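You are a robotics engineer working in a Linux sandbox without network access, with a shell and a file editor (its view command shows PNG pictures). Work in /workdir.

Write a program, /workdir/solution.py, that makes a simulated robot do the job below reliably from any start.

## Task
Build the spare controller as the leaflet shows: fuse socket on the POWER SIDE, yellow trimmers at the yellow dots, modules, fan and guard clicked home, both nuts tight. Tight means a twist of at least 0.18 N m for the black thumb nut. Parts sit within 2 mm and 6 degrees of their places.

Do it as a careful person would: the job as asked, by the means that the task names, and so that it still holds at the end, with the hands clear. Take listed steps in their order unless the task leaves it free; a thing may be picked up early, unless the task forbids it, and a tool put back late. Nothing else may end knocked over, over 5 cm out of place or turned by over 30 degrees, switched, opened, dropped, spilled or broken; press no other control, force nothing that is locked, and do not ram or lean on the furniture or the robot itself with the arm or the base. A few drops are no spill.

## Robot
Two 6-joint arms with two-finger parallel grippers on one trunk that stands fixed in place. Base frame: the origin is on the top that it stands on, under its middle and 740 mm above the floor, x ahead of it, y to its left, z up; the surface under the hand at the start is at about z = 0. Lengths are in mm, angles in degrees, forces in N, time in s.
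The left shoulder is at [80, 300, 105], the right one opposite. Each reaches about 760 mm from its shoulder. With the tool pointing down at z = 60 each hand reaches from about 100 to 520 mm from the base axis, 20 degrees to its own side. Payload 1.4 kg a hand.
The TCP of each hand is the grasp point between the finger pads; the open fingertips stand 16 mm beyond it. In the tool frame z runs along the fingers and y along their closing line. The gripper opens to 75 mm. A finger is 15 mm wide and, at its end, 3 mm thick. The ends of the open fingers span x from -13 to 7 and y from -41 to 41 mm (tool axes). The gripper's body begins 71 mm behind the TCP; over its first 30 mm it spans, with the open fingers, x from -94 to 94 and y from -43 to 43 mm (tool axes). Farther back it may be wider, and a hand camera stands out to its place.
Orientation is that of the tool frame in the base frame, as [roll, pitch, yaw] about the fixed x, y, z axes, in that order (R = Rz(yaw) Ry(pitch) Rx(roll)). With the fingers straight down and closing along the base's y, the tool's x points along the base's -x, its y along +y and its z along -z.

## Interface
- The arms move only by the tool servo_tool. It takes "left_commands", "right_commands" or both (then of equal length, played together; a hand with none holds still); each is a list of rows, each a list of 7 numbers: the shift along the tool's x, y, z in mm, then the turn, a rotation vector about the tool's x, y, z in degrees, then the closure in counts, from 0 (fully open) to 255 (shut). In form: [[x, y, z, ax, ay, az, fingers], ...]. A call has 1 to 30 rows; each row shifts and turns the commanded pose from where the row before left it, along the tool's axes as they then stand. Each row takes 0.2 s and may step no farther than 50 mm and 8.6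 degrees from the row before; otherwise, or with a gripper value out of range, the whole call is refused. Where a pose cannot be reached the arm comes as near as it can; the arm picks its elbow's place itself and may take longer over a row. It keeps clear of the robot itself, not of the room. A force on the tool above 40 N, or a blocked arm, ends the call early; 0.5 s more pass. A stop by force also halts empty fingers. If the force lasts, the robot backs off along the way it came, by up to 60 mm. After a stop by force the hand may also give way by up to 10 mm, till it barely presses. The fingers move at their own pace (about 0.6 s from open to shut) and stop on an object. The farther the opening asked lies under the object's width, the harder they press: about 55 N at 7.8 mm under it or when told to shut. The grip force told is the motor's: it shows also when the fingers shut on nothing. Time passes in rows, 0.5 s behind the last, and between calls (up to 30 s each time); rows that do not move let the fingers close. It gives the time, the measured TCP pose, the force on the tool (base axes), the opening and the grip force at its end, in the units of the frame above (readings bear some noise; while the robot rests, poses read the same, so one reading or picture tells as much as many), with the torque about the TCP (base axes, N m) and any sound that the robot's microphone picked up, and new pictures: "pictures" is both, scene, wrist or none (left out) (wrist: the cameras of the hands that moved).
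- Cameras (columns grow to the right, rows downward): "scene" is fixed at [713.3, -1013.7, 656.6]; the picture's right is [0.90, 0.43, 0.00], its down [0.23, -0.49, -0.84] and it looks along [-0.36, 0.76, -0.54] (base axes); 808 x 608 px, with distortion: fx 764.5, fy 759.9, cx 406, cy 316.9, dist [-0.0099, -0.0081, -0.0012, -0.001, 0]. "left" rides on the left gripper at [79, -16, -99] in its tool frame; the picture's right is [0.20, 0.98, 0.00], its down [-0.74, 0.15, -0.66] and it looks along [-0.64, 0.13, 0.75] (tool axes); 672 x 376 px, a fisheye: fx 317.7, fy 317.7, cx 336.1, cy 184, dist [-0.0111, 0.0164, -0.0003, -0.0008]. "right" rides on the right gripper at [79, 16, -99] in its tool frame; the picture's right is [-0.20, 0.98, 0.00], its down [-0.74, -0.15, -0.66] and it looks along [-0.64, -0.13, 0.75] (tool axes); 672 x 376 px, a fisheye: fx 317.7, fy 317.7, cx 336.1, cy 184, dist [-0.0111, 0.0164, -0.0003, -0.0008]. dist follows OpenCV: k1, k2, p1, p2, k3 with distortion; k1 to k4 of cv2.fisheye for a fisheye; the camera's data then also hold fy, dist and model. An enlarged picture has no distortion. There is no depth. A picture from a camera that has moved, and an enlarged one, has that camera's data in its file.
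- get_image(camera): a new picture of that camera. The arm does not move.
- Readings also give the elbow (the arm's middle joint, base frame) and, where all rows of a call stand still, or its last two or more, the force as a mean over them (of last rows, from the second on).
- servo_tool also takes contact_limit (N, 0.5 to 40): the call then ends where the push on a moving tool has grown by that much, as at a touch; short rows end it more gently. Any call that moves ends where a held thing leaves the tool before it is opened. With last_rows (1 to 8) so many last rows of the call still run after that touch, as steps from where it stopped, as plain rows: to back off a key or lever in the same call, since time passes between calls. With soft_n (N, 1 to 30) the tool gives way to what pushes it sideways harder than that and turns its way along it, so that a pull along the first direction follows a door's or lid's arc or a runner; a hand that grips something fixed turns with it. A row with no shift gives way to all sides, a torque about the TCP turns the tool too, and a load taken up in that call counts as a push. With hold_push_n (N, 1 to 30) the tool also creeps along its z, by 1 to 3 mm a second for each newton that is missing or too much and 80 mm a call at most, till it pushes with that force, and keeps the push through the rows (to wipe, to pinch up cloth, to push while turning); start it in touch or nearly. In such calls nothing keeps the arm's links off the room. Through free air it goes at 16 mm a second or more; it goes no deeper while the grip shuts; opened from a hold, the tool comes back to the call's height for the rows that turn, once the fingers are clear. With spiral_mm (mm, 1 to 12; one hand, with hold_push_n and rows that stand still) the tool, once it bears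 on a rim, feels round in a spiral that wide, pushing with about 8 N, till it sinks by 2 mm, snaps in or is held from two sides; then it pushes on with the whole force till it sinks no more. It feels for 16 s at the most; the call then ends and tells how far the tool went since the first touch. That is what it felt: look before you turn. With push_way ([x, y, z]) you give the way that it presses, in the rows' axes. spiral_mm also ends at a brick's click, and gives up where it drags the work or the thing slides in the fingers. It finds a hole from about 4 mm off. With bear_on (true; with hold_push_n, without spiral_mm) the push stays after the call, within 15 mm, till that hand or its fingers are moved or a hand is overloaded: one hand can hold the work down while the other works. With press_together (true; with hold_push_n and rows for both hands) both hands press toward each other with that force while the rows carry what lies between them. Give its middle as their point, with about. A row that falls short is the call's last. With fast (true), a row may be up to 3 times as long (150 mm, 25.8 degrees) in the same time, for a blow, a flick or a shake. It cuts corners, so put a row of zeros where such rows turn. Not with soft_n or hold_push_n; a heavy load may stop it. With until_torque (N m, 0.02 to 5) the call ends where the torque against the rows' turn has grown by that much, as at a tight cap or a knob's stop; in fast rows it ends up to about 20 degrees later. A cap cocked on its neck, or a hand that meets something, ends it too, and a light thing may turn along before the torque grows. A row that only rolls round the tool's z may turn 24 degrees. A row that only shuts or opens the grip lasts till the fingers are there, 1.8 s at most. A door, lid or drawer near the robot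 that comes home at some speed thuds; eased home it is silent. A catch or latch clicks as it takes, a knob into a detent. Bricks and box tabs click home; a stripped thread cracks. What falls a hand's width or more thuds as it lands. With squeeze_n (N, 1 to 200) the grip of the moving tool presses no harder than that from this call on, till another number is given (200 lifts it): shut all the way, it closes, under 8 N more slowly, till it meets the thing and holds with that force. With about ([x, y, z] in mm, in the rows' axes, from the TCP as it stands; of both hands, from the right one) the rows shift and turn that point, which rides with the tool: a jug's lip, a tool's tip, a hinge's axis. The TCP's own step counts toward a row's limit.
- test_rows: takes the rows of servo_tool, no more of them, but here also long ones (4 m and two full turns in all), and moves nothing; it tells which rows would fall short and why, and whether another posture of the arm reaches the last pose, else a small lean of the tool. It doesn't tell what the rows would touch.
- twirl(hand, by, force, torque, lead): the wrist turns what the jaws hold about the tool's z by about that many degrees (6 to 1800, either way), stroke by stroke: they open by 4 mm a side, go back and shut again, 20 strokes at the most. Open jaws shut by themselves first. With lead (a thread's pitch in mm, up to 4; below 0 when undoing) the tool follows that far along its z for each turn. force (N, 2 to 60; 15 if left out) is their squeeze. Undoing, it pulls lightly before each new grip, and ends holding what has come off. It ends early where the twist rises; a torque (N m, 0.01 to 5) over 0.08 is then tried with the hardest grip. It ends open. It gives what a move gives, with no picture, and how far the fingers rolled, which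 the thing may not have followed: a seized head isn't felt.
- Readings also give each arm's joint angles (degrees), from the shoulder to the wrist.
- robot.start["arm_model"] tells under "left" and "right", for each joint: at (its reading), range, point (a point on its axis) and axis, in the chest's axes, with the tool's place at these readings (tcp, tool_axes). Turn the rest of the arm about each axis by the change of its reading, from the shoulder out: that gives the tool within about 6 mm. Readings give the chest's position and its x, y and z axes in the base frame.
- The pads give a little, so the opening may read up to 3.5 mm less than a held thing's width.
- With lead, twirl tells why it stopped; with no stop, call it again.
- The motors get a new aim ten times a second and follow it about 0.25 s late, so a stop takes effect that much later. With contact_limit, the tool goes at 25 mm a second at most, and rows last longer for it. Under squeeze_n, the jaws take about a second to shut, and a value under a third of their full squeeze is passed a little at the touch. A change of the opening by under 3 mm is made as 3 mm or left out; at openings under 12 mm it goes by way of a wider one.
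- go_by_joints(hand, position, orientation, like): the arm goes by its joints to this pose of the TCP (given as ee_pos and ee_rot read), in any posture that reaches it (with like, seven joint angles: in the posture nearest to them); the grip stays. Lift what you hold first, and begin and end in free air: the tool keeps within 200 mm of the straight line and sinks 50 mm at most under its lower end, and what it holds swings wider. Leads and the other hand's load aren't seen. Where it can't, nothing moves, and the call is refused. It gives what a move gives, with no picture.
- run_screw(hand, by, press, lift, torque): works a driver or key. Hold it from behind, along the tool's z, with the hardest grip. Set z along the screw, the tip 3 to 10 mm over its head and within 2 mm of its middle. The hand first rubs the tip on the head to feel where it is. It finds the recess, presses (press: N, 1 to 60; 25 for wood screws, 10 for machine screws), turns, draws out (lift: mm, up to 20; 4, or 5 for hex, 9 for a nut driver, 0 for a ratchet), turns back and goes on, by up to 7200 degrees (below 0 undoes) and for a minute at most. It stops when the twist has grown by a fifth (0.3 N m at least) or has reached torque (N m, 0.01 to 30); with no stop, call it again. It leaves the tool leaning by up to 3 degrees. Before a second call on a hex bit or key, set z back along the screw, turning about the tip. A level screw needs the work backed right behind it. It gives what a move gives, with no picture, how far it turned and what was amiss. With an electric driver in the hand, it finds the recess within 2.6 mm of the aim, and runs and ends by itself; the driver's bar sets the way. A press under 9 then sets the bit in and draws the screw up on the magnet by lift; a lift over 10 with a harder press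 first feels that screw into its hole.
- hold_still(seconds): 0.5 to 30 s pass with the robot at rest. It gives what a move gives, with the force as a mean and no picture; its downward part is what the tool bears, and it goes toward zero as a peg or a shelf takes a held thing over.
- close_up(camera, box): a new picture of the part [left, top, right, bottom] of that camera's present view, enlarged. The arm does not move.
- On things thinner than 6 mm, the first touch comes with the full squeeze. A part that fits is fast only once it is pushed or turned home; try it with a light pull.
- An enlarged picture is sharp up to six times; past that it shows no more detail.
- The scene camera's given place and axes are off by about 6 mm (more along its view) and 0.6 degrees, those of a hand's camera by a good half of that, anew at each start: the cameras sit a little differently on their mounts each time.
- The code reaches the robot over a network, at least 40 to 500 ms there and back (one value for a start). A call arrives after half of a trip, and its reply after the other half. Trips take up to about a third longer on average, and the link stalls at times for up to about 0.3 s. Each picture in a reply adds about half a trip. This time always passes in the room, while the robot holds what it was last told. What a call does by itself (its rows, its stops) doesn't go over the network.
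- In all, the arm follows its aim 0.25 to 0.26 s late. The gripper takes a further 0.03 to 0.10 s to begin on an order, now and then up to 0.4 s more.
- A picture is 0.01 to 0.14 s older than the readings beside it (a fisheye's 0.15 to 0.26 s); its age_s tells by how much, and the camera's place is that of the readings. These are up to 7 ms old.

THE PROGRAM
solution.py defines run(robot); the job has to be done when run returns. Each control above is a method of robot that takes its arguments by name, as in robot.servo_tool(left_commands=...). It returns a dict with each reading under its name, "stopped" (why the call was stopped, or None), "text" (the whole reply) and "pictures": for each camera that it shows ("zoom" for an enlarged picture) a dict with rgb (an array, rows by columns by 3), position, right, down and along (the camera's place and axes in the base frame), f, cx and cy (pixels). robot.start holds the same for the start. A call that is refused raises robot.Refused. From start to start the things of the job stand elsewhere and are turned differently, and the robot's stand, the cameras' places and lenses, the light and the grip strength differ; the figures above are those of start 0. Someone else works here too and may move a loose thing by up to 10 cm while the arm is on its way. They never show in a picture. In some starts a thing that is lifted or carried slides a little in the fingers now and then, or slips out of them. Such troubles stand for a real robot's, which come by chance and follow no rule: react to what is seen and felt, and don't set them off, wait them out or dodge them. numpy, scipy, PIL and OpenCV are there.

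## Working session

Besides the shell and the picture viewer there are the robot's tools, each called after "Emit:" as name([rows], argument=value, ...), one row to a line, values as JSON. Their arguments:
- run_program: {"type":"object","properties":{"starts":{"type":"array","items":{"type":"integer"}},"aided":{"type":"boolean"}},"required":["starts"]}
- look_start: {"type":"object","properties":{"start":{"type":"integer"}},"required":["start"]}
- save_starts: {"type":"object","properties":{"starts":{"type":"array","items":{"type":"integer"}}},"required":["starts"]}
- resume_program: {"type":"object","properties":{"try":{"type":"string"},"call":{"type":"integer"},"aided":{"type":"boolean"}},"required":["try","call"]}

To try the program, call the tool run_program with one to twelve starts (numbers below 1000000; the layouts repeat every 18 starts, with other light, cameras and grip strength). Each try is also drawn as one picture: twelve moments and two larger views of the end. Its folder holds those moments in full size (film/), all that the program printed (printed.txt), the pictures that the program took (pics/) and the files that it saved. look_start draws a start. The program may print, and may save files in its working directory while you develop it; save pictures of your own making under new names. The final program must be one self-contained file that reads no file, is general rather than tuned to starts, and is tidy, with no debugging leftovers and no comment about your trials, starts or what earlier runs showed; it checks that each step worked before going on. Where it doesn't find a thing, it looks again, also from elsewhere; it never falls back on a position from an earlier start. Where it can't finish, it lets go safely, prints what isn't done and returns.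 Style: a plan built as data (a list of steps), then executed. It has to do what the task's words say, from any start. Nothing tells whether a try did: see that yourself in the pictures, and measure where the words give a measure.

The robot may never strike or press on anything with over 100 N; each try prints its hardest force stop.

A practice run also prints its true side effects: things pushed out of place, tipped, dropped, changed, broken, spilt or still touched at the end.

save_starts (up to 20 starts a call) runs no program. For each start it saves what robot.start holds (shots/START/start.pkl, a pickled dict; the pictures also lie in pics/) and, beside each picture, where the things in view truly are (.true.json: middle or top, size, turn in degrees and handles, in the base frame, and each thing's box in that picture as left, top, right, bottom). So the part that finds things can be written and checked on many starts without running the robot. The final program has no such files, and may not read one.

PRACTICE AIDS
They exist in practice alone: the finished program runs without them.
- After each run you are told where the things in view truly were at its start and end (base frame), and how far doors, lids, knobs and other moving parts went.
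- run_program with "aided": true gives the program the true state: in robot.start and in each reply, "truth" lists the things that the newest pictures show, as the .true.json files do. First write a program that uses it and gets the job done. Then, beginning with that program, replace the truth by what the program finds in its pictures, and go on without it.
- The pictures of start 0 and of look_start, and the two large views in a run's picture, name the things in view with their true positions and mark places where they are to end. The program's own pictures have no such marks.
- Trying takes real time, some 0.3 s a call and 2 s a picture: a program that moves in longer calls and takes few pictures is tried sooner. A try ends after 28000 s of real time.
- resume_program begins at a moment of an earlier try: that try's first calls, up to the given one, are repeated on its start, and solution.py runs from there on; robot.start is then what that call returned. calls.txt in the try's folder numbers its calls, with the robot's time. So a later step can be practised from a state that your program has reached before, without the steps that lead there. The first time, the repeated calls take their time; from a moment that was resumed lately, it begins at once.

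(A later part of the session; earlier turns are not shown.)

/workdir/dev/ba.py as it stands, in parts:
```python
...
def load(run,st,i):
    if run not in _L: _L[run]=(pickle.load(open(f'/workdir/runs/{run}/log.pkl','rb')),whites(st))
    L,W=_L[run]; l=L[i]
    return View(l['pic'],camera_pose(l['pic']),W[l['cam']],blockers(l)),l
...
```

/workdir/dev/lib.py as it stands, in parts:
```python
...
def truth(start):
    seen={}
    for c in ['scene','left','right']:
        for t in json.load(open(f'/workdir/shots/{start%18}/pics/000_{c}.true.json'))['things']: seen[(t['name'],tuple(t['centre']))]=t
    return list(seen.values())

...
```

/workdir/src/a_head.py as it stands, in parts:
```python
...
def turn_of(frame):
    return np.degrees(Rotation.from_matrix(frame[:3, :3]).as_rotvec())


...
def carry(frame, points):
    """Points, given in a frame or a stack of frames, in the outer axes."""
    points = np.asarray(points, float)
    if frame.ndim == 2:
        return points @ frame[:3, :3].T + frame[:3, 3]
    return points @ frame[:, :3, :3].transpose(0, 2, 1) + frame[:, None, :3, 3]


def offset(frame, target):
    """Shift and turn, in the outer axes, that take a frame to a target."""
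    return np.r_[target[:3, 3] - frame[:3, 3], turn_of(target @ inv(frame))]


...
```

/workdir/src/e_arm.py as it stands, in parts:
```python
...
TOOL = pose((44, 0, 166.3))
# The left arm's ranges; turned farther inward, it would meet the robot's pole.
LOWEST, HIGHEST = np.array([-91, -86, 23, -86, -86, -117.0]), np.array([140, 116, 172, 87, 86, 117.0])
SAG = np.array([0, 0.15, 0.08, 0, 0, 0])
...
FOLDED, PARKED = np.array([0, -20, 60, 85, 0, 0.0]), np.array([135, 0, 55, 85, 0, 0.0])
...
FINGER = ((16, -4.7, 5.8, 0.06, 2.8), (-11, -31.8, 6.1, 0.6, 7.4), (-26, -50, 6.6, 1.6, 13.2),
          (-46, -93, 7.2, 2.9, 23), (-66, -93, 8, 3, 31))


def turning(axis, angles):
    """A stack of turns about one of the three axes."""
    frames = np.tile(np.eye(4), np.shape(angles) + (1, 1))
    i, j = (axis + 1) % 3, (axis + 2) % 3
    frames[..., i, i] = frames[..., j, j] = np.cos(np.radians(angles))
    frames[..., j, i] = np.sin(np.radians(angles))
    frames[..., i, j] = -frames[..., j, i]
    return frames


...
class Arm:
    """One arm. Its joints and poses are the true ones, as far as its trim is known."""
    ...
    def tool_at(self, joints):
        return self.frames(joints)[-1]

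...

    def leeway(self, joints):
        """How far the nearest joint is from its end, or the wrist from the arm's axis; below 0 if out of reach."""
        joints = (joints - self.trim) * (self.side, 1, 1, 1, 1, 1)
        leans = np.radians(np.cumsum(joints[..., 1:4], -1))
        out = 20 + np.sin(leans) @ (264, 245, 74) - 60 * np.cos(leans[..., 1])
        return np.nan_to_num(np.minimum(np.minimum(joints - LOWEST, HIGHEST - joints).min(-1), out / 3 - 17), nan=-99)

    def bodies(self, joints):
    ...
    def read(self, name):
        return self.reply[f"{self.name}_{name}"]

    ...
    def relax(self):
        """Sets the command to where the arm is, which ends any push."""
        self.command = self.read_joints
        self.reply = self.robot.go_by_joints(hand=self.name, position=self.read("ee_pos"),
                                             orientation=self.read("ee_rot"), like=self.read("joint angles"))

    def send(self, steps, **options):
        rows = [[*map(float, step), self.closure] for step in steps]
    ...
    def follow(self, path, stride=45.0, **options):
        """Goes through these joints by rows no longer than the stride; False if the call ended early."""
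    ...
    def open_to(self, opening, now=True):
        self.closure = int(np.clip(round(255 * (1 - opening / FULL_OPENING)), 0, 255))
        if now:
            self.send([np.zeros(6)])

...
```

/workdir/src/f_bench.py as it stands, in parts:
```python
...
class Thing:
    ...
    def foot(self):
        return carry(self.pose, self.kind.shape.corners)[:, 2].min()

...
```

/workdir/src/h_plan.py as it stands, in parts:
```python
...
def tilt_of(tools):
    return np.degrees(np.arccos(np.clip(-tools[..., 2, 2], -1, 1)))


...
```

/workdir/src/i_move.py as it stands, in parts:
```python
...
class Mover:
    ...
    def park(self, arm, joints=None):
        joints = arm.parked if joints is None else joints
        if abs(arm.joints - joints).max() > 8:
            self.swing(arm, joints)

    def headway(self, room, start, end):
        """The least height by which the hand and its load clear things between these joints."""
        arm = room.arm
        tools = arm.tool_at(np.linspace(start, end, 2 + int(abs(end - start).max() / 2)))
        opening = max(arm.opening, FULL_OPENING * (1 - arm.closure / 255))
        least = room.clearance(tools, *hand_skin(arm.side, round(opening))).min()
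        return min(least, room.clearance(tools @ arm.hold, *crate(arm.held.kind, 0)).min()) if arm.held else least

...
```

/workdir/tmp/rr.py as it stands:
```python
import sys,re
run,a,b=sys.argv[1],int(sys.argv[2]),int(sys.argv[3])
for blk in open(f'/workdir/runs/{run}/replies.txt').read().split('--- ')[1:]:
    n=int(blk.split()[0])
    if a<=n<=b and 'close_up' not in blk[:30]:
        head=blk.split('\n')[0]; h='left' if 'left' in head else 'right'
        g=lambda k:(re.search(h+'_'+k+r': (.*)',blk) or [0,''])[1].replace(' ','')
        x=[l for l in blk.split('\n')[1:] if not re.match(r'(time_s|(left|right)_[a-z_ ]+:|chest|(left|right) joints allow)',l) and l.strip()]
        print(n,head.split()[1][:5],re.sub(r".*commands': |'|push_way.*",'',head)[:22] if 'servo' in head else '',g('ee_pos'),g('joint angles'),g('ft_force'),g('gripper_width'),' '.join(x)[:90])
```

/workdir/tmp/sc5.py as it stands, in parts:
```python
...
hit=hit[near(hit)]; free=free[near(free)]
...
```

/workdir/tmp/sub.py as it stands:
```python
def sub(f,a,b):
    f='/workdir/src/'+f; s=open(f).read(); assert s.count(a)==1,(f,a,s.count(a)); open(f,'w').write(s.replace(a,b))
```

```bash
cd /workdir; cat dev/sv.py | head -70; grep -h END runs/034*/log.txt runs/033*/log.txt; cat > tmp/far.py <<'EOF'
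import sys; sys.path.insert(0,'/workdir/dev')
from lib import *
import sv
for s in range(18):
    out=[]
    for t in truth(s):
        c=np.array(t['centre']); d=min(norm(c[:2]-[60,y]) for y in(300,-300))
        if any(k in t['name'] for k in('letter','leaflet')): continue
        if d>590: out.append(f"{t['name'][:12]}{c.round().astype(int).tolist()} d{d:.0f}")
    print(s,'; '.join(out))
EOF
python tmp/far.py
```

```text
from lib import *
def load_survey(s):
    f=glob.glob(f'/workdir/runs/01[01]_start{s}/survey.pkl')[0]
    return pickle.load(open(f,'rb'))
def mosaic(scene,tiles,zoom=2.5):
    cam=camera_pose(scene); size=(np.array(scene['rgb'].shape[1::-1])*zoom).astype(int)
    K=lambda p,z=1:np.array([[p['f']*z,0,p['cx']*z-.5],[0,p['f']*z,p['cy']*z-.5],[0,0,1]])
    out=np.zeros((size[1],size[0],3),np.uint8)
    for t in tiles:
        H=K(scene,zoom)@cam[:3,:3].T@camera_pose(t)[:3,:3]@inv(K(t))
        small=cv2.warpPerspective(scene['rgb'],K(t,.1)@inv(K(scene)),(80,60),flags=cv2.INTER_LINEAR,borderMode=cv2.BORDER_REPLICATE)
        gain=np.median(small.sum(2)/(cv2.resize(t['rgb'],(80,60),interpolation=cv2.INTER_AREA).sum(2)+1.))
        cv2.warpPerspective(cv2.convertScaleAbs(t['rgb'],alpha=gain),H,tuple(size),out,cv2.INTER_LINEAR,cv2.BORDER_TRANSPARENT)
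    return dict(rgb=out,f=scene['f']*zoom,cx=scene['cx']*zoom,cy=scene['cy']*zoom),cam
def view(s):
    d=load_survey(s); p,cam=mosaic(d['scene'],d['tiles'])
    g=grey_tone(d['scene']['rgb']); p['rgb']=evenly_lit(p['rgb'],g)
    return View(p,cam,g),d
NAMES={'circuit board':'board','blue hood':'hood','motor driver':'driver','red fuse':'fuse','terminal block':'terminal block','radio module':'radio','black fan':'fan','white fan guard':'guard','black thumb nut':'nut'}
def parts(s): return [dict(t,kind=NAMES[t['name']]) for t in truth(s) if t['name'] in NAMES]
def resting(kind,attitude,point,level=0.):
    s=kind.shape; T=placed(attitude,(0,0,0)); m=carry(T,s.middle)
    return moved(T,(point[0]-m[0],point[1]-m[1],level-carry(T,s.corners)[:,2].min()))
def locate(v,kind,point,reach,level=0.,keep=6,step=15):
    g=[resting(kind,spin(z=y)@r,point,level) for i,r in enumerate(kind.rests) for y in np.arange(0,360/(kind.symmetry if i==0 else 1),step)]
    c=v.search(kind.shape,g,reach,keep)
    f=[v.refine(kind.shape,T,(8,8,2,2,2,15),2+kind.shape.radius/10,300) for sc,T in c]
    return max(f,key=lambda f:f.score),c[0][0]

class Stub: pass
def offline_bench(s):
    v,d=view(s); r=Stub(); r.start=d['start']; arms=[Arm(r,h) for h in('left','right')]
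    for a in arms:
        T=a.tool_at(d['joints'][a.name]); a.reply=dict(a.reply); a.reply[a.name+'_ee_pos']=T[:3,3]; a.reply[a.name+'_ee_rot']=Rotation.from_matrix(T[:3,:3]).as_euler('xyz',degrees=True)
    return Bench(arms),v
def saved_bench(s):
    b,v=offline_bench(s); T,seen,bare=pickle.load(open(f'/workdir/tmp/bench{s}.pkl','rb'))
    b.things=[Thing(KINDS[n],P,1.5) for n,P in T]; b.seen,b.bare=[np.unpackbits(x).reshape(b.seen.shape)>0 for x in(seen,bare)]
    B=b.one('base')
    if carry(inv(B.pose),b.one('leaflet').middle)[1]<0: B.pose=B.pose@spin(z=180)
    for a in b.arms:
        T=a.tool_at(np.array([135*a.side,0,55,85,0,0.])); a.reply[a.name+'_ee_pos']=T[:3,3]; a.reply[a.name+'_ee_rot']=Rotation.from_matrix(T[:3,:3]).as_euler('xyz',degrees=True)
    return b
242 END  maxrss 891 MB wall 387 cpu 102
195 END  maxrss 1037 MB wall 319 cpu 84
251 END  maxrss 1242 MB wall 382 cpu 106
526 END  maxrss 921 MB wall 885 cpu 225
0 motor driver[651, -318, 8] d591; motor driver[757, -340, 8] d698
1 motor driver[701, -306, 8] d641; motor driver[691, -411, 8] d641; white fan gu[762, -269, 5] d703
2 motor driver[671, -261, 8] d612; motor driver[651, -349, 8] d593; white fan gu[682, -441, 5] d638
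3 
4 blue hood[478, 805, 23] d656
5 
6 blue hood[414, 862, 23] d664
7 black fan[717, -217, 10] d662; white fan gu[719, -406, 5] d667
8 motor driver[665, -216, 8] d611; terminal blo[715, -301, 7] d655; radio module[742, -390, 8] d688; white fan gu[739, -186, 5] d689
9 motor driver[713, -262, 8] d654; white fan gu[660, -321, 5] d600
10 
11 
12 
13 radio module[724, -370, 8] d668; white fan gu[650, -296, 5] d590
14 motor driver[694, -363, 8] d637; radio module[543, -650, 8] d596; white fan gu[725, -443, 5] d680
15 motor driver[593, -585, 8] d604; radio module[670, -512, 8] d646; white fan gu[660, -401, 5] d608
16 motor driver[702, -310, 8] d642; black fan[651, -252, 10] d593; white fan gu[759, -276, 5] d699
17 motor driver[663, -490, 8] d632; white fan gu[707, -401, 5] d655
```

```bash
cd /workdir; cat > solution.py <<'EOF'
import sys; sys.path.insert(0,'/workdir/dev')
import lib
from lib import *
def run(robot):
    job=Job(robot); arm=job.arms[1]
    def J(e,z,tilt=34,turn=10,roll=0):
        f=lambda s:arm.tool_at(np.array([turn,s[0],e,180-tilt-s[0]-e,0,roll]))[2,3]-z
        s=least_squares(f,[50.]).x[0]; return np.array([turn,s,e,180-tilt-s-e,0,roll])
    def show(tag,j): print(f"  {tag:8s} t{arm.reply['time_s']:.1f}",offset(arm.tool_at(j),arm.tool)[:3].round(1),(arm.joints-j).round(2)[:4],arm.read('ft_force'),arm.reply['stopped'] or '')
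    job.go(arm,[J(70,90)])
    for e in (50,44,40,36,32,28):
        j=J(e,80); print('e',e,j.round(1),'r',norm(arm.tool_at(j)[:2,3]-arm.foot[:2]).round())
        arm.follow([J(70,90)]); arm.relax()
        arm.follow([j]); show('fast',j)
        for k in range(3): arm.reply=robot.hold_still(seconds=0.5); show('hold',j)
        arm.relax(); show('relax',j)
        j=J(e,50); arm.follow([j],stride=8); show('slow',j)
        for k in range(2): arm.reply=robot.hold_still(seconds=0.5); show('hold',j)
        arm.open_to(30+e); show('open',j)
EOF
```

```text
(no output)
```

Emit:
run_program(starts=[8])

```text
start 8: the program ran to its end; ended at 93 s after 68 calls; force stops 0; side effects: none; picture: runs/036_start8/film.png
truly, at the start (base frame, mm): circuit board middle [176.0, -143.0, 10.0], turned 172.0 degrees; blue hood middle [323.0, 38.0, 23.0], turned -42.0 degrees; motor driver middle [665.0, -216.0, 8.0], turned -120.0 degrees; motor driver middle [502.0, -249.0, 8.0], turned 70.0 degrees; motor driver middle [495.0, -444.0, 8.0], turned -164.0 degrees; motor driver middle [386.0, -138.0, 12.0], turned -54.0 degrees; motor driver middle [448.0, -104.0, 8.0], turned 122.0 degrees; red fuse middle [382.0, -368.0, 4.0], turned 6.0 degrees; terminal block middle [715.0, -301.0, 7.0], turned -134.0 degrees; radio module middle [742.0, -390.0, 8.0], turned 60.0 degrees; black fan middle [580.0, -218.0, 10.0], turned 136.0 degrees; white fan guard middle [739.0, -186.0, 5.0], turned -134.0 degrees; black thumb nut middle [407.0, -52.0, 8.0], turned 1.0 degrees; black thumb nut middle [495.0, -73.0, 8.0], turned 8.0 degrees; leaflet middle [577.0, 59.0, 133.0], turned -46.0 degrees; l-shaped letter middle [718.0, -562.0, 9.0], turned 125.0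 degrees
truly, at the end (base frame, mm): circuit board middle [176.0, -143.0, 10.0], turned 172.0 degrees; blue hood middle [323.0, 38.0, 23.0], turned -42.0 degrees; motor driver middle [665.0, -216.0, 8.0], turned -120.0 degrees; motor driver middle [502.0, -249.0, 8.0], turned 70.0 degrees; motor driver middle [495.0, -444.0, 8.0], turned -164.0 degrees; motor driver middle [386.0, -138.0, 12.0], turned -54.0 degrees; motor driver middle [448.0, -104.0, 8.0], turned 122.0 degrees; red fuse middle [382.0, -368.0, 4.0], turned 6.0 degrees; terminal block middle [715.0, -301.0, 7.0], turned -134.0 degrees; radio module middle [742.0, -390.0, 8.0], turned 60.0 degrees; black fan middle [580.0, -218.0, 10.0], turned 136.0 degrees; white fan guard middle [739.0, -186.0, 5.0], turned -134.0 degrees; black thumb nut middle [407.0, -52.0, 8.0], turned 1.0 degrees; black thumb nut middle [495.0, -73.0, 8.0], turned 8.0 degrees; leaflet middle [577.0, 59.0, 133.0], turned -46.0 degrees; t-shaped letter middle [778.0, -502.0, 9.0], turned -140.0 degrees
0.62  0.6  -0.28] [-3.4, -1.0, 0.0] 
  hold     t44.1 [-0.4  0.1  3.1] [ 0.05 -0.61  0.56 -0.25] [-2.5, -0.4, -1.6] 
  hold     t45.5 [-0.3  0.1  3.1] [ 0.05 -0.76  0.87 -0.52] [-2.8, -0.4, -0.7] 
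  open     t46.8 [2.  0.1 4.3] [-0.05 -0.19 -0.35 -0.16] [-4.2, -1.0, -0.7] 
e 36 [10. 56. 36. 54.  0.  0.] r 584.0
  fast     t50.6 [3.3 1.3 6.9] [ 0.1  -0.35 -0.42 -0.53] [-6.7, -0.8, -1.8] 
  hold     t52.0 [1.5 1.  7.7] [ 0.07 -0.31 -0.85  0.25] [-6.3, -0.2, -1.7] 
  hold     t53.4 [1.5 1.  7.7] [ 0.07 -0.31 -0.85  0.25] [-4.9, -1.4, -1.0] 
  hold     t54.8 [1.6 1.  7.7] [ 0.07 -0.25 -0.95  0.3 ] [-5.3, -0.9, -0.1] 
  relax    t55.9 [2.5 0.4 6.2] [-0.    0.01 -1.09  0.18] [0.1, -0.8, 0.2] 
  slow     t58.0 [-0.6 -0.2  2.3] [-0.01 -0.88  1.27 -0.69] [1.7, 1.0, 0.8] 
  hold     t59.4 [-0.7 -0.1  1.9] [ 0.   -0.73  1.04 -0.51] [-0.5, -0.1, 1.8] 
  hold     t60.8 [-0.6 -0.   1.5] [ 0.01 -0.7   1.06 -0.57] [0.2, -0.5, 0.2] 
  open     t61.9 [-0.5 -0.1  0.3] [-0.   -0.52  0.95 -0.54] [-4.5, -0.9, -0.9] 
e 32 [10.  58.1 32.  55.9  0.   0. ] r 587.0
  fast     t65.7 [3.2 1.  6.9] [ 0.04 -0.1  -0.94 -0.17] [-4.5, -0.9, -2.3] 
  hold     t67.1 [0.6 1.1 5.1] [ 0.1  -0.08 -0.84  0.42] [-6.3, -1.2, -2.3] 
  hold     t68.6 [2.  1.3 8. ] [ 0.09  0.24 -1.98  0.83] [-5.9, -0.7, -1.5] 
  hold     t70.0 [2.  1.3 8. ] [ 0.09  0.24 -1.98  0.83] [-4.9, -1.8, -0.7] 
  relax    t71.0 [ 1.3  0.8 -1.8] [ 0.05  1.3  -2.16  1.06] [4.6, 0.4, 0.1] 
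  slow     t73.2 [-1.1 -0.7 -4.9] [-0.05  0.02  0.9  -0.42] [1.3, 0.8, 1.6] 
  hold     t74.6 [-1.3 -0.7 -5.1] [-0.05 -0.13  1.23 -0.6 ] [1.0, -1.0, 0.9] 
  hold     t76.0 [-1.3 -0.7 -5.1] [-0.05 -0.13  1.23 -0.6 ] [0.8, -0.2, -0.2] 
  open     t77.6 [-0.9  0.1 -0.4] [ 0.03 -0.65  1.34 -0.7 ] [-3.9, -0.7, -1.8] 
e 28 [10.  60.2 28.  57.8  0.   0. ] r 590.0
  fast     t81.6 [1.4 0.  6.2] [-0.02 -0.71  0.28 -0.47] [-5.6, -0.7, -1.8] 
  hold     t83.0 [-1.5 -0.4  4.8] [-0.01 -0.92  0.73 -0.01] [-5.3, -0.8, -1.3] 
  hold     t84.3 [-0.1 -0.4  7.4] [-0.03 -0.61 -0.33  0.33] [-4.5, -1.3, -0.9] 
  hold     t85.7 [-0.  -0.4  7.4] [-0.04 -0.52 -0.49  0.41] [-5.0, -0.8, -1.5] 
  relax    t86.8 [ 0.3 -0.7  3.2] [-0.07 -0.23 -0.19  0.12] [4.4, 1.3, 1.5] 
  slow     t88.9 [0.5 1.  3.9] [ 0.09 -0.89  1.07 -0.78] [-4.8, -0.2, 0.9] 
  hold     t90.3 [0.3 0.2 1. ] [ 0.02 -0.61  1.08 -0.77] [-2.3, -0.6, -1.2] 
  hold     t91.7 [0.3 0.2 1. ] [ 0.02 -0.61  1.08 -0.77] [-4.4, -1.0, -0.9] 
  open     t93.0 [1.3 0.  1.2] [-0.02 -0.14  0.16 -0.42] [-4.8, -0.3, -1.0]
```

```bash
cd /workdir; head -30 runs/036_start8/printed.txt; python tmp/rr.py 034_start8 388 425 | cut -c1-170
```

```text
e 50 [10.  48.4 50.  47.6  0.   0. ] r 566.0
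  fast     t6.2 [-0.4 -0.4  0.2] [-0.04 -0.44  0.81 -0.57] [-5.7, -0.4, -1.4] 
  hold     t7.6 [ 0.  -0.6  1.2] [-0.07 -0.42  0.6  -0.47] [-4.4, -0.6, -1.5] 
  hold     t9.0 [ 0.1 -0.6  1.3] [-0.08 -0.38  0.5  -0.42] [-4.3, -0.6, -2.3] 
  hold     t10.4 [ 0.2 -0.5  1.4] [-0.07 -0.34  0.4  -0.36] [-3.8, 0.4, -1.5] 
  relax    t11.6 [ 1.  -0.3  3. ] [-0.06 -0.28  0.01 -0.23] [2.0, -0.1, 0.6] 
  slow     t13.4 [-2.9 -0.9 -0.3] [-0.01 -0.52  0.86  0.06] [-1.0, -0.7, 1.0] 
  hold     t14.8 [-2.9 -0.8 -0.3] [ 0.   -0.51  0.85  0.06] [-1.5, 0.1, -0.2] 
  hold     t16.2 [-2.9 -0.8 -0.4] [ 0.   -0.52  0.88  0.04] [-1.0, 1.0, 0.8] 
  open     t17.3 [-2.9 -0.8 -0.5] [ 0.   -0.52  0.9   0.02] [-1.2, 0.0, 0.2] 
e 44 [10.  51.7 44.  50.3  0.   0. ] r 575.0
  fast     t20.9 [ 1.4 -0.4  2.2] [-0.04 -0.7   1.09 -1.19] [-6.1, -1.1, -1.6] 
  hold     t22.2 [0.5 0.3 1.6] [ 0.04 -0.54  0.81 -0.77] [-4.0, -1.0, -0.6] 
  hold     t23.6 [0.5 0.3 1.7] [ 0.04 -0.53  0.78 -0.75] [-5.3, 0.0, -1.5] 
  hold     t24.9 [0.6 0.3 1.7] [ 0.04 -0.49  0.7  -0.71] [-4.3, -0.5, -1.4] 
  relax    t26.0 [2.1 0.1 3.1] [-0.   -0.32  0.2  -0.67] [1.1, 0.8, 1.5] 
  slow     t27.9 [1.2 0.5 3.9] [ 0.02 -0.19 -0.34  0.03] [-3.7, -0.7, -0.4] 
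  hold     t29.3 [1.2 0.5 4.1] [ 0.02 -0.18 -0.4   0.08] [-3.6, -0.6, -0.9] 
  hold     t30.7 [1.3 0.5 4.1] [ 0.02 -0.14 -0.48  0.12] [-4.1, -0.2, 0.4] 
  open     t31.7 [1.3 0.5 4.2] [ 0.02 -0.13 -0.51  0.15] [-4.1, -1.4, -1.0] 
e 40 [10.  53.9 40.  52.1  0.   0. ] r 580.0
  fast     t35.5 [ 0.  -1.   0.8] [-0.09 -1.18  2.23 -1.65] [-5.6, -1.2, -2.1] 
  hold     t36.9 [-0.8 -0.6  0.2] [-0.05 -1.17  2.27 -1.5 ] [-4.0, 0.4, -1.1] 
  hold     t38.3 [-0.7 -0.6  0.3] [-0.05 -1.12  2.15 -1.44] [-4.4, -0.6, -1.5] 
  hold     t39.7 [-0.6 -0.6  0.4] [-0.05 -1.06  2.04 -1.37] [-4.0, -0.5, -2.1] 
  relax    t40.8 [-0.2 -0.4  1. ] [-0.   -1.02  1.85 -1.33] [3.0, 0.5, 0.8] 
  slow     t42.7 [-0.4 -0.   3. ] [ 0.04 -0.62  0.6  -0.28] [-3.4, -1.0, 0.0] 
  hold     t44.1 [-0.4  0.1  3.1] [ 0.05 -0.61  0.56 -0.25] [-2.5, -0.4, -1.6] 
  hold     t45.5 [-0.3  0.1  3.1] [ 0.05 -0.76  0.87 -0.52] [-2.8, -0.4, -0.7] 
  open     t46.8 [2.  0.1 4.3] [-0.05 -0.19 -0.35 -0.16] [-4.2, -1.0, -0.7] 
388 servo 10} [688.0,-373.2,100.4] [2.6,54.3,0.0,48.7,39.0,111.6,-100.6] [4.8,-0.2,-0.4] 74.8 
389 go_by  [687.5,-373.2,101.3] [2.6,54.2,0.0,48.5,39.4,111.6,-100.5] [-3.2,0.0,-1.0] 74.8 
391 servo 26} [730.6,-390.7,73.0] [-11.0,65.5,0.0,30.5,39.3,91.6,81.9] [6.0,-0.6,0.3] 39.8 
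392 go_by  [730.4,-390.3,74.1] [-10.9,64.8,0.0,31.6,38.6,91.7,81.9] [-3.0,2.0,0.0] 39.8 
394 servo 1} [730.6,-389.9,72.4] [-10.9,65.0,0.0,31.5,38.6,91.7,81.9] [2.8,-0.7,0.9] 0.0 
395 servo 9} [737.3,-392.9,52.9] [-11.0,63.5,0.0,40.8,28.2,91.7,81.8] [3.6,-1.5,0.0] 0.0 
396 servo 3} [740.2,-392.8,70.9] [-11.0,63.1,0.0,38.5,29.6,91.7,81.8] [-4.1,0.4,0.5] 0.0 
397 servo 2} [736.6,-392.3,48.9] [-11.0,63.8,0.0,40.8,28.3,91.7,81.8] [1.6,-0.5,0.2] 0.0 
398 servo 6} [739.6,-393.6,58.4] [-11.0,63.5,0.0,40.0,28.1,92.0,81.8] [1.5,-0.3,-0.1] 0.0 
399 servo 12, contact_limit: 6} [739.7,-393.2,55.6] [-11.0,63.7,0.0,40.3,27.8,92.0,81.8] [-1.5,1.0,0.3] 0.0 stopped in row 2 (right hand): the force on the tool changed b
400 servo 8, hold_push_n: 4,  [679.3,-343.6,30.7] [-6.5,44.6,0.0,83.2,2.1,95.7,85.1] [4.6,-0.9,0.9] 0.0 
401 go_by  [679.7,-344.5,30.3] [-6.6,44.7,0.0,83.2,2.0,95.7,85.1] [-0.9,0.1,0.2] 0.0 
402 servo 6} [678.0,-343.8,67.3] [-6.5,41.4,0.0,79.7,9.2,95.8,85.1] [0.7,-1.3,-1.4] 0.0 
403 servo 7} [648.6,-346.3,108.4] [-13.7,50.9,0.0,47.0,53.2,71.3,93.0] [-0.7,1.3,-0.5] 75.0 
404 go_by  [648.7,-346.0,108.4] [-13.8,50.9,0.0,46.9,53.2,71.1,93.0] [-4.4,0.9,-0.4] 75.0 
406 servo 3} [615.6,-335.1,216.9] [-14.2,40.2,0.0,43.8,64.1,67.9,101.5] [3.8,-0.3,1.3] 75.0 
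407 go_by  [615.4,-334.6,216.5] [-14.2,40.2,0.0,43.8,64.2,67.9,101.4] [2.7,-0.3,1.2] 75.0 
409 servo 4} [696.7,-393.4,107.5] [-17.3,61.8,0.0,31.9,47.7,69.3,91.7] [-4.1,2.0,-0.2] 75.0 
410 go_by  [696.7,-392.8,102.9] [-17.3,62.2,0.0,31.9,47.7,69.2,91.8] [4.2,-1.0,0.3] 75.0 
412 servo 3} [736.6,-388.5,90.9] [-10.1,56.7,0.0,48.4,24.7,94.3,94.3] [5.5,-0.1,0.6] 40.0 
413 go_by  [735.5,-387.5,85.2] [-10.0,56.7,0.0,49.3,24.3,94.3,94.3] [-0.7,-0.7,-0.6] 40.0 
415 servo 1} [736.5,-387.8,90.0] [-10.0,56.6,0.0,48.7,24.6,94.3,94.2] [-3.0,0.1,0.2] 0.0 
416 servo 6} [727.0,-387.6,50.4] [-9.6,55.0,0.0,60.5,14.6,96.6,94.1] [2.4,0.1,0.1] 0.0 
417 servo 6} [730.9,-386.8,59.6] [-9.4,54.9,0.0,59.5,14.5,96.9,94.1] [3.4,-0.3,0.7] 0.0 
418 servo 3} [728.8,-386.3,55.3] [-9.4,54.9,0.0,60.0,14.6,96.9,94.1] [2.9,-0.1,-0.9] 0.0 
419 servo 10, contact_limit: 6} [729.6,-386.0,45.4] [-9.3,55.2,0.0,62.2,11.3,97.0,94.1] [-1.1,-0.8,1.4] 0.0 
420 servo 8, hold_push_n: 4,  [670.9,-344.1,29.1] [-5.1,41.8,0.0,93.6,-9.1,101.3,97.6] [3.7,-1.7,1.6] 0.0 
421 go_by  [670.5,-345.2,29.5] [-5.2,41.7,0.0,93.7,-9.2,101.4,97.6] [-1.6,0.7,-1.2] 0.0 
422 servo 6} [670.4,-344.6,65.3] [-5.1,37.9,0.0,90.7,-2.0,101.3,97.6] [-1.8,0.4,-1.7] 0.0 
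423 servo 7} [634.4,-362.4,115.8] [-17.8,40.8,0.0,69.7,33.2,62.4,96.1] [-2.5,2.2,-1.3] 75.0 
424 go_by  [635.0,-362.6,117.6] [-17.7,40.8,0.0,69.5,33.2,62.5,96.2] [1.6,0.1,0.6] 75.0 
```

```bash
cd /workdir; grep -A8 -e '--- 390 ' runs/034_start8/replies.txt | cut -c1-200; cat > solution.py <<'EOF'
import sys; sys.path.insert(0,'/workdir/dev')
import lib
from lib import *
def run(robot):
    job=Job(robot); arm=job.arms[1]
    def J(e,z,tilt=50,turn=-25,roll=90):
        f=lambda s:arm.tool_at(np.array([turn,s[0],e,180-tilt-s[0]-e,0,roll]))[2,3]-z
        s=least_squares(f,[50.]).x[0]; return np.array([turn,s,e,180-tilt-s-e,0,roll])
    def series(tag,j,n=7):
        out=[]
        for k in range(n):
            out.append(f"{(arm.tool-arm.tool_at(j))[2,3]:.1f}"); arm.reply=robot.hold_still(seconds=0.5)
        print(f'  {tag:8s}',' '.join(out),(arm.joints-j).round(1)[1:4])
    job.go(arm,[J(70,120)])
    for e in (65,50,40,30):
        j=J(e,110); print('e',e,j.round(1),'r',norm(arm.tool_at(j)[:2,3]-arm.foot[:2]).round())
        arm.follow([J(80,120)]); arm.relax()
        arm.follow([j]); series('fast',j)
        arm.relax(); series('relax',j,4)
        j=J(e,80); arm.follow([j],stride=12); series('dn12',j,4)
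        j=J(e,85); arm.follow([j],stride=3); series('up3',j,4)
        j=J(e,75); arm.follow([j],stride=3); series('dn3',j,4)
        j=J(e,70); arm.follow([j],stride=1); series('dn1',j,4)
        j=J(e,75); arm.follow([j],stride=1); series('up1',j,4)
EOF
```

```text
--- 390 close_up {'camera': 'right', 'box': [225, 0, 449, 224]}
2.52 times; it has an f, cx and cy of its own
--- 391 servo_tool {'right_commands': 26}
time_s: 791.2
left_ee_pos: [-158.8, 517.9, 346.5]
left_ee_rot: [-179.9, 40.1, -45.2]
left_ft_force: [0.2, -0.1, -0.8]
left_moment: [-0.04, -0.03, 0.0]
left_gripper_width: 75.0
```

Emit:
run_program(starts=[11,8])

```text
start 11: the program ran to its end; ended at 194 s after 162 calls; force stops 0; side effects: none; picture: runs/037_start11/film.png
truly, at the start (base frame, mm): circuit board middle [138.0, 111.0, 10.0], turned 88.0 degrees; blue hood middle [385.0, 349.0, 23.0], turned -83.0 degrees; motor driver middle [463.0, -218.0, 8.0], turned -82.0 degrees; motor driver middle [234.0, -72.0, 8.0], turned 163.0 degrees; motor driver middle [149.0, -6.0, 8.0], turned -174.0 degrees; motor driver middle [460.0, -285.0, 8.0], turned 175.0 degrees; motor driver middle [103.0, -56.0, 8.0], turned -154.0 degrees; red fuse middle [361.0, -64.0, 4.0], turned 137.0 degrees; terminal block middle [475.0, -39.0, 7.0], turned -132.0 degrees; radio module middle [155.0, -110.0, 8.0], turned 161.0 degrees; black fan middle [436.0, -109.0, 10.0], turned 170.0 degrees; white fan guard middle [382.0, -337.0, 5.0], turned 111.0 degrees; black thumb nut middle [418.0, 102.0, 8.0], turned -90.0 degrees; black thumb nut middle [451.0, 23.0, 8.0], turned 155.0 degrees; t-shaped letter middle [345.0, -455.0, 9.0], turned 175.0 degrees; l-shaped letter middle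 [260.0, -455.0, 9.0], turned 80.0 degrees
truly, at the end (base frame, mm): circuit board middle [138.0, 111.0, 10.0], turned 88.0 degrees; blue hood middle [385.0, 349.0, 23.0], turned -83.0 degrees; motor driver middle [463.0, -218.0, 8.0], turned -82.0 degrees; motor driver middle [234.0, -72.0, 8.0], turned 163.0 degrees; motor driver middle [149.0, -6.0, 8.0], turned -174.0 degrees; motor driver middle [460.0, -285.0, 8.0], turned 175.0 degrees; motor driver middle [103.0, -56.0, 8.0], turned -154.0 degrees; red fuse middle [361.0, -64.0, 4.0], turned 137.0 degrees; terminal block middle [475.0, -39.0, 7.0], turned -132.0 degrees; radio module middle [155.0, -110.0, 8.0], turned 161.0 degrees; black fan middle [436.0, -109.0, 10.0], turned 170.0 degrees; white fan guard middle [382.0, -337.0, 5.0], turned 111.0 degrees; black thumb nut middle [418.0, 102.0, 8.0], turned -90.0 degrees; black thumb nut middle [451.0, 23.0, 8.0], turned 155.0 degrees; o-shaped letter middle [430.0, -535.0, 9.0], turned -70.0 degrees; leaflet middle [630.0, -832.0, 133.0], turned -96.0 degrees
e 65 [-25.  45.  65.  20.   0.  90.] r 643.0
  fast     14.9 15.0 15.0 15.0 15.0 15.0 15.0 [-1.  -0.1 -1.1]
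  relax    17.0 16.7 16.7 16.6 [-0.9 -0.4 -0.9]
  dn12     19.0 6.3 6.2 6.0 [-0.1 -0.5 -0.6]
  up3      -4.9 -5.3 -5.2 -5.2 [ 0.5 -0.3  0.6]
  dn3      3.7 3.4 3.3 3.2 [-0.5  0.5 -0.3]
  dn1      0.2 0.2 0.2 0.2 [-0.1 -0.   0.3]
  up1      -2.2 -2.1 -1.9 -1.8 [ 0.4 -0.5  0.5]
e 50 [-25.   53.3  50.   26.7   0.   90. ] r 670.0
  fast     14.2 14.2 14.2 14.2 14.2 14.2 14.2 [-0.7 -0.4 -1. ]
  relax    16.4 15.9 15.9 15.9 [-0.7 -0.5 -1.3]
  dn12     36.9 37.1 37.1 37.1 [-2.1 -0.8 -2.2]
  up3      32.2 32.1 32.1 32.1 [-1.4 -1.1 -2.4]
  dn3      8.6 1.8 1.7 1.5 [ 0.3 -0.8  0.1]
  dn1      -4.3 -4.2 -4.2 -4.2 [-0.   0.7 -0.2]
  up1      -0.6 -0.6 -0.5 -0.5 [ 0.3 -0.5  0.2]
e 40 [-25.   58.7  40.   31.3   0.   90. ] r 682.0
  fast     10.5 3.9 3.9 4.0 4.0 4.1 4.1 [ 0.  -0.6  0. ]
  relax    5.8 5.9 5.8 5.8 [ 0.1 -1.  -0.1]
  dn12     0.3 0.5 0.5 0.4 [-0.7  0.9  0. ]
  up3      -0.5 -0.3 -0.3 -0.3 [ 0.   0.2 -0.4]
  dn3      4.7 4.3 4.2 3.9 [ 0.2 -1.   0.4]
  dn1      2.1 2.0 1.9 1.7 [-0.2  0.1 -0.1]
  up1      -0.8 -0.7 -0.6 -0.5 [-0.1  0.5 -0.6]
e 30 [-25.   63.9  30.   36.1   0.   90. ] r 691.0
  fast     11.4 9.9 10.2 10.2 10.2 10.3 10.3 [-0.2 -1.2  0.3]
  relax    7.4 6.9 6.9 6.9 [ 0.3 -1.6  0.4]
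  dn12     14.3 13.4 13.4 13.4 [-1.8  1.2 -0. ]
  up3      9.0 9.3 9.3 9.3 [-0.9  0.2 -0.1]
  dn3      18.1 19.0 19.0 19.0 [-1.2 -1.3  1.7]
  dn1      22.6 22.7 22.7 22.7 [-2.1 -0.4  1.7]
  up1      18.1 18.1 18.1 18.1 [-1.7 -0.2  1. ]

start 8: the program ran to its end; ended at 251 s after 162 calls; force stops 0; side effects: none; picture: runs/037_start8/film.png
truly, at the start (base frame, mm): circuit board middle [176.0, -143.0, 10.0], turned 172.0 degrees; blue hood middle [323.0, 38.0, 23.0], turned -42.0 degrees; motor driver middle [665.0, -216.0, 8.0], turned -120.0 degrees; motor driver middle [502.0, -249.0, 8.0], turned 70.0 degrees; motor driver middle [495.0, -444.0, 8.0], turned -164.0 degrees; motor driver middle [386.0, -138.0, 12.0], turned -54.0 degrees; motor driver middle [448.0, -104.0, 8.0], turned 122.0 degrees; red fuse middle [382.0, -368.0, 4.0], turned 6.0 degrees; terminal block middle [715.0, -301.0, 7.0], turned -134.0 degrees; radio module middle [742.0, -390.0, 8.0], turned 60.0 degrees; black fan middle [580.0, -218.0, 10.0], turned 136.0 degrees; white fan guard middle [739.0, -186.0, 5.0], turned -134.0 degrees; black thumb nut middle [407.0, -52.0, 8.0], turned 1.0 degrees; black thumb nut middle [495.0, -73.0, 8.0], turned 8.0 degrees; leaflet middle [577.0, 59.0, 133.0], turned -46.0 degrees; l-shaped letter middle [718.0, -562.0, 9.0], turned 125.0 degrees
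truly, at the end (base frame, mm): circuit board middle [176.0, -143.0, 10.0], turned 172.0 degrees; blue hood middle [323.0, 38.0, 23.0], turned -42.0 degrees; motor driver middle [665.0, -216.0, 8.0], turned -120.0 degrees; motor driver middle [502.0, -249.0, 8.0], turned 70.0 degrees; motor driver middle [495.0, -444.0, 8.0], turned -164.0 degrees; motor driver middle [386.0, -138.0, 12.0], turned -54.0 degrees; motor driver middle [448.0, -104.0, 8.0], turned 122.0 degrees; red fuse middle [382.0, -368.0, 4.0], turned 6.0 degrees; terminal block middle [715.0, -301.0, 7.0], turned -134.0 degrees; radio module middle [742.0, -390.0, 8.0], turned 60.0 degrees; black fan middle [580.0, -218.0, 10.0], turned 136.0 degrees; white fan guard middle [739.0, -186.0, 5.0], turned -134.0 degrees; black thumb nut middle [407.0, -52.0, 8.0], turned 1.0 degrees; black thumb nut middle [495.0, -73.0, 8.0], turned 8.0 degrees; l-shaped letter middle [718.0, -562.0, 9.0], turned 125.0 degrees; t-shaped letter middle [778.0, -502.0, 9.0], turned -140.0 degrees
e 65 [-25.  45.  65.  20.   0.  90.] r 643.0
  fast     5.1 5.5 5.5 5.5 5.5 5.5 5.5 [-0.3 -0.3  0. ]
  relax    6.1 6.0 6.0 6.0 [-0.3 -0.4  0.1]
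  dn12     3.9 3.9 3.8 3.6 [-0.5  0.3 -0.1]
  up3      0.4 0.5 0.7 0.9 [ 0.  -0.3  0.3]
  dn3      0.8 1.0 1.0 1.0 [-0.4  0.6 -0.4]
  dn1      3.7 3.5 3.5 3.4 [-0.3  0.1 -0.3]
  up1      -0.6 -0.9 -0.7 -0.6 [ 0.2 -0.3  0.1]
e 50 [-25.   53.3  50.   26.7   0.   90. ] r 670.0
  fast     1.1 1.6 1.8 2.0 6.0 6.0 6.0 [-0.7  0.2 -0.1]
  relax    5.0 5.2 5.2 5.2 [-0.6  0.5 -0.4]
  dn12     1.1 1.2 1.2 1.3 [ 0.2 -0.7  0.6]
  up3      -2.8 -3.2 -3.1 -3.1 [ 0.5 -0.2 -0.5]
  dn3      0.7 0.8 0.7 0.7 [-0.5  0.8 -0.4]
  dn1      3.0 3.1 3.1 3.1 [-0.  -0.4  0. ]
  up1      -4.4 -4.4 -4.3 -4.2 [ 0.4 -0.1  0.1]
e 40 [-25.   58.7  40.   31.3   0.   90. ] r 682.0
  fast     6.4 5.2 5.3 5.4 5.4 5.5 5.6 [-1.4  2.1 -1.6]
  relax    2.1 1.8 1.8 1.8 [-1.1  2.1 -1.5]
  dn12     3.8 4.3 4.3 4.3 [-0.4  0.3 -0.6]
  up3      -0.0 0.1 0.2 0.3 [ 0.2 -0.6  0.5]
  dn3      1.7 1.9 1.9 1.9 [-0.3  0.3 -0.2]
  dn1      2.0 2.1 2.1 2.2 [ 0.1 -0.3 -0.1]
  up1      -4.9 -4.9 -4.8 -4.8 [ 0.7 -0.7  0.6]
e 30 [-25.   63.9  30.   36.1   0.   90. ] r 691.0
  fast     7.8 5.0 8.6 8.7 8.7 8.7 8.8 [-0.8  0.4 -0.7]
  relax    1.0 0.3 0.4 0.6 [-0.5  1.2 -1.2]
  dn12     3.2 4.8 4.9 5.0 [-0.6  0.4 -0.6]
  up3      -13.3 -17.6 -17.6 -17.5 [ 1.2  0.5 -0.2]
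  dn3      18.1 18.2 18.3 18.3 [-0.6 -1.5  0.1]
  dn1      -7.3 -6.2 -6.1 -6.0 [-0.4  1.8 -1. ]
  up1      2.5 2.7 2.7 2.8 [ 1.4 -3.4  2.2]
```

```bash
cd /workdir
cat > tmp/e1.py <<'EOF'
import sys; sys.path.insert(0,'/workdir/tmp')
from sub import sub
sub('e_arm.py','''# The left arm's ranges; turned farther inward, it would meet the robot's pole.
LOWEST, HIGHEST = np.array([-91, -86, 23, -86, -86, -117.0])''','''# The left arm's ranges. Turned farther inward it would meet the pole; stretched farther, it sways.
LOWEST, HIGHEST = np.array([-91, -86, 36, -86, -86, -117.0])''')
sub('e_arm.py','''def turning(axis, angles):''','''# Balls that fill the left hand: middle and radius.
HAND_BALLS = np.array([(10, 34, 0, 0), (10, -34, 0, 0), (-13, 25, -65, 26), (-13, -25, -65, 26), (-80, 26, -70, 23),
                       (-80, -26, -70, 23), (-33, 0, -106, 45), (70, -17, -119, 20)])


def turning(axis, angles):''')
sub('e_arm.py','''          (-46, -93, 7.2, 2.9, 23), (-66, -93, 8, 3, 31))


# Balls''','''          (-46, -93, 7.2, 2.9, 23), (-66, -93, 8, 3, 31))
# Balls''')
sub('e_arm.py','''    def leeway(self, joints):
        """How far the nearest joint is from its end, or the wrist from the arm's axis; below 0 if out of reach."""
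        joints = (joints - self.trim) * (self.side, 1, 1, 1, 1, 1)
        leans = np.radians(np.cumsum(joints[..., 1:4], -1))
        out = 20 + np.sin(leans) @ (264, 245, 74) - 60 * np.cos(leans[..., 1])
        return np.nan_to_num(np.minimum(np.minimum(joints - LOWEST, HIGHEST - joints).min(-1), out / 3 - 17), nan=-99)
''','''    def elbowroom(self, joints):
        """For a stack of joints: how far the hand keeps from the arm's foot, upper arm and axis."""
        frames = self.frames(joints)
        middles = HAND_BALLS[:, :3] * (1, self.side, 1)
        foot = norm(np.maximum(abs(carry(frames[-1], middles) - self.foot) - (30, 106, 68), 0), axis=2)
        upper = norm(np.minimum(carry(inv(frames[1]) @ frames[-1], middles) - (14.5, 0, 0), (1e3, 1e3, 0)), axis=2)
        return np.minimum((np.minimum(foot, upper - 35) - HAND_BALLS[:, 3]).min(1) - 4,
                          (inv(frames[0]) @ frames[4])[:, 0, 3] - 50)

    def leeway(self, joints):
        """How far the nearest joint is from its end, or the hand from the arm itself; below 0 if out of reach."""
        stack = np.atleast_2d(joints - self.trim)
        mirrored = stack * (self.side, 1, 1, 1, 1, 1)
        leeway = np.nan_to_num(np.minimum(mirrored - LOWEST, HIGHEST - mirrored).min(1), nan=-99)
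        folded = (leeway > 0) & (stack[:, 2] > 95)
        if folded.any():
            leeway[folded] = np.minimum(leeway[folded], self.elbowroom(stack[folded]) / 2)
        return leeway.reshape(joints.shape[:-1])
''')
sub('e_arm.py','''        self.command = self.read_joints
        self.reply = self.robot.go_by_joints(hand=self.name, position=self.read("ee_pos"),
                                             orientation=self.read("ee_rot"), like=self.read("joint angles"))
''','''        self.command = self.read_joints
        with suppress(Trouble):
            self.reply = self.robot.go_by_joints(hand=self.name, position=self.read("ee_pos"),
                                                 orientation=self.read("ee_rot"), like=self.read("joint angles"))
''')
sub('i_move.py','''        tools = arm.tool_at(np.linspace(start, end, 2 + int(abs(end - start).max() / 2)))
''','''        way = np.linspace(start, end, 2 + int(abs(end - start).max() / 2))
        if arm.leeway(way).min() < min(0, arm.leeway(way[[0, -1]]).min()):
            return 0.0
        tools = arm.tool_at(way)
''')
EOF
python tmp/e1.py; cat > tmp/sc6.py <<'EOF'
import sys; sys.path.insert(0,'/workdir/dev')
from lib import *
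class R:
    start=pickle.load(open('/workdir/shots/11/start.pkl','rb'))
arm=Arm(R,'left')
d=np.load('/workdir/tmp/sc.npz'); hit=d['hit']; free=d['free']
T=arm.tool_at(hit[:,:6])[:,:3,3]; m=(norm(T[:,:2],axis=1)>170)&(T[:,1]>60)
print(np.percentile(arm.leeway(hit[m,:6]),[50,75,90,95,98,100]), (arm.leeway(free[:,:6])<3).mean())
for j in [[2.9,-53.6,0.0,130.2,84.6,127.1,-2.1],[-71.2,-32.5,0.0,141.3,71.4,89.4,92.0],[-63.5,-30.3,0.0,148.0,62.9,96.1,100.5],[-51.0,-29.5,0.0,131.2,73.5,86.5,-2.3],[-43.5,-21.5,0.0,132.1,72.0,91.7,-10.2],[-87.1,-28.8,0.0,146.6,45.5,36.1,-61.9]]:
    print(arm.leeway(np.array([-j[0],j[1],j[3],j[4],90-j[5],-j[6]])))
print(arm.leeway(FOLDED),arm.leeway(PARKED))
EOF
python tmp/sc6.py; cat tmp/p1.py
```

```text
[-1.86  0.39  2.85  4.18  5.2   8.05] 0.05275399090812982
-3.2866140515866427
8.374554160844049
5.511244891832668
-0.9961688220033587
-2.957079723767645
0.5120820485435882
2.0 2.0
import sys; sys.path.insert(0,'/workdir/dev')
from sv import *
rng=np.random.default_rng(0)
for s in eval(sys.argv[1]):
    if not os.path.exists(f'tmp/bench{s}.pkl'): continue
    b=saved_bench(s); base=b.one('base'); B=base.pose; out=[]; t0=time.time(); base.seated=True
    for a in b.arms: a.calibrated=True
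    job=Job.__new__(Job); job.bench=b; job.arms=b.arms
    for x in b.loose():
        if base.spans(x.middle):
            r=Route(b,x,job.any_goal(x),rng,False); out.append(f'evict {x.kind.name[:3]} {r.cost:.1f}'); x.pose=r.stops[-1][np.argmin(r.worth[-len(r.stops[-1]):])]
    for st in PLAN:
        L=b.loose(st.part); n=st.part
        if not L or not b.all(st.host): out.append(n[:3]+' -'); continue
        g=job.goal(st); x=min(L,key=lambda e:norm(e.middle-g.poses[0][:3,3])); r=Route(b,x,g,rng)
        out.append(f'{n[:3]} {r.cost:.1f}'+(r.room.arm.name[0] if r.cost<99 else f'!!{min(norm(x.middle[:2]-a.foot[:2]) for a in b.arms):.0f},{r.worth.min():.1f}'))
        x.pose=g.poses[0]; x.seated=True; x.error=1
        if n=='nut':
            G=pose((0,0,5))@spin(x=180)@pose(-FINGER_TIP); T=g.poses[0]@turning(2,np.arange(0,360,5.))@G
            out.append(str([int((a.leeway(a.solve(T))>3).sum()*5) for a in b.arms]))
    print(s%18,f'{time.time()-t0:.0f}s',' '.join(out),flush=True)
```

```bash
cd /workdir; cat > solution.py <<'EOF'
import sys; sys.path.insert(0,'/workdir/dev')
import lib
from lib import *
def run(robot):
    job=Job(robot); arm=job.arms[0]
    rnd=np.random.default_rng(5)
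    for a in job.arms[1:]: job.park(a)
    arm.open_to(35); out=[]
    for turn,lo,hi in ((70,35,125),(-60,-91,-30)):
      job.go(arm,[np.array([arm.joints[0],0,80,70,0,0.]),np.array([turn,10,100,70,0,0.])]); arm.relax()
      j0=arm.read_joints; n=len(out)
      while len(out)<n+900:
        j=rnd.uniform([lo,-70,110,0,-85,-116],[hi,40,170,86,85,116])
        T=arm.tool_at(j)
        if not(-5<T[2,3]<200) or tilt_of(T)>65: continue
        if norm(T[:2,3]-arm.foot[:2])>260: continue
        w=(T@inv(TOOL))[:3,3]-arm.foot
        if w[:2]@[np.cos(np.radians(j[0])),np.sin(np.radians(j[0]))]<40: continue
        js=np.r_[np.linspace(j0,j,31)]
        tools=arm.tool_at(js)
        rows=[[*map(float,np.r_[s[:3,3],turn_of(s)]),arm.closure] for s in inv(tools[:-1])@tools[1:]]
        try: r=robot.test_rows(left_commands=rows)
        except robot.Refused as e: print('ref',e); continue
        out.append((js,r['text'],arm.opening))
    pickle.dump(out,open('probe.pkl','wb')); print(len(out))
EOF
```

```text
(no output)
```

Emit:
run_program(starts=[11])

```text
start 11: the program ran to its end; ended at 128 s after 1808 calls; force stops 0; side effects: none; picture: runs/038_start11/film.png
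truly, at the start (base frame, mm): circuit board middle [138.0, 111.0, 10.0], turned 88.0 degrees; blue hood middle [385.0, 349.0, 23.0], turned -83.0 degrees; motor driver middle [463.0, -218.0, 8.0], turned -82.0 degrees; motor driver middle [234.0, -72.0, 8.0], turned 163.0 degrees; motor driver middle [149.0, -6.0, 8.0], turned -174.0 degrees; motor driver middle [460.0, -285.0, 8.0], turned 175.0 degrees; motor driver middle [103.0, -56.0, 8.0], turned -154.0 degrees; red fuse middle [361.0, -64.0, 4.0], turned 137.0 degrees; terminal block middle [475.0, -39.0, 7.0], turned -132.0 degrees; radio module middle [155.0, -110.0, 8.0], turned 161.0 degrees; black fan middle [436.0, -109.0, 10.0], turned 170.0 degrees; white fan guard middle [382.0, -337.0, 5.0], turned 111.0 degrees; black thumb nut middle [418.0, 102.0, 8.0], turned -90.0 degrees; black thumb nut middle [451.0, 23.0, 8.0], turned 155.0 degrees; t-shaped letter middle [345.0, -455.0, 9.0], turned 175.0 degrees; l-shaped letter middle [260.0, -455.0, 9.0], turned 80.0 degrees
truly, at the end (base frame, mm): circuit board middle [138.0, 111.0, 10.0], turned 88.0 degrees; blue hood middle [385.0, 349.0, 23.0], turned -83.0 degrees; motor driver middle [463.0, -218.0, 8.0], turned -82.0 degrees; motor driver middle [234.0, -72.0, 8.0], turned 163.0 degrees; motor driver middle [149.0, -6.0, 8.0], turned -174.0 degrees; motor driver middle [460.0, -285.0, 8.0], turned 175.0 degrees; motor driver middle [103.0, -56.0, 8.0], turned -154.0 degrees; red fuse middle [361.0, -64.0, 4.0], turned 137.0 degrees; terminal block middle [475.0, -39.0, 7.0], turned -132.0 degrees; radio module middle [155.0, -110.0, 8.0], turned 161.0 degrees; black fan middle [436.0, -109.0, 10.0], turned 170.0 degrees; white fan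 guard middle [382.0, -337.0, 5.0], turned 111.0 degrees; black thumb nut middle [418.0, 102.0, 8.0], turned -90.0 degrees; black thumb nut middle [451.0, 23.0, 8.0], turned 155.0 degrees; leaflet middle [614.0, 50.0, 133.0], turned -90.0 degrees
1800
```

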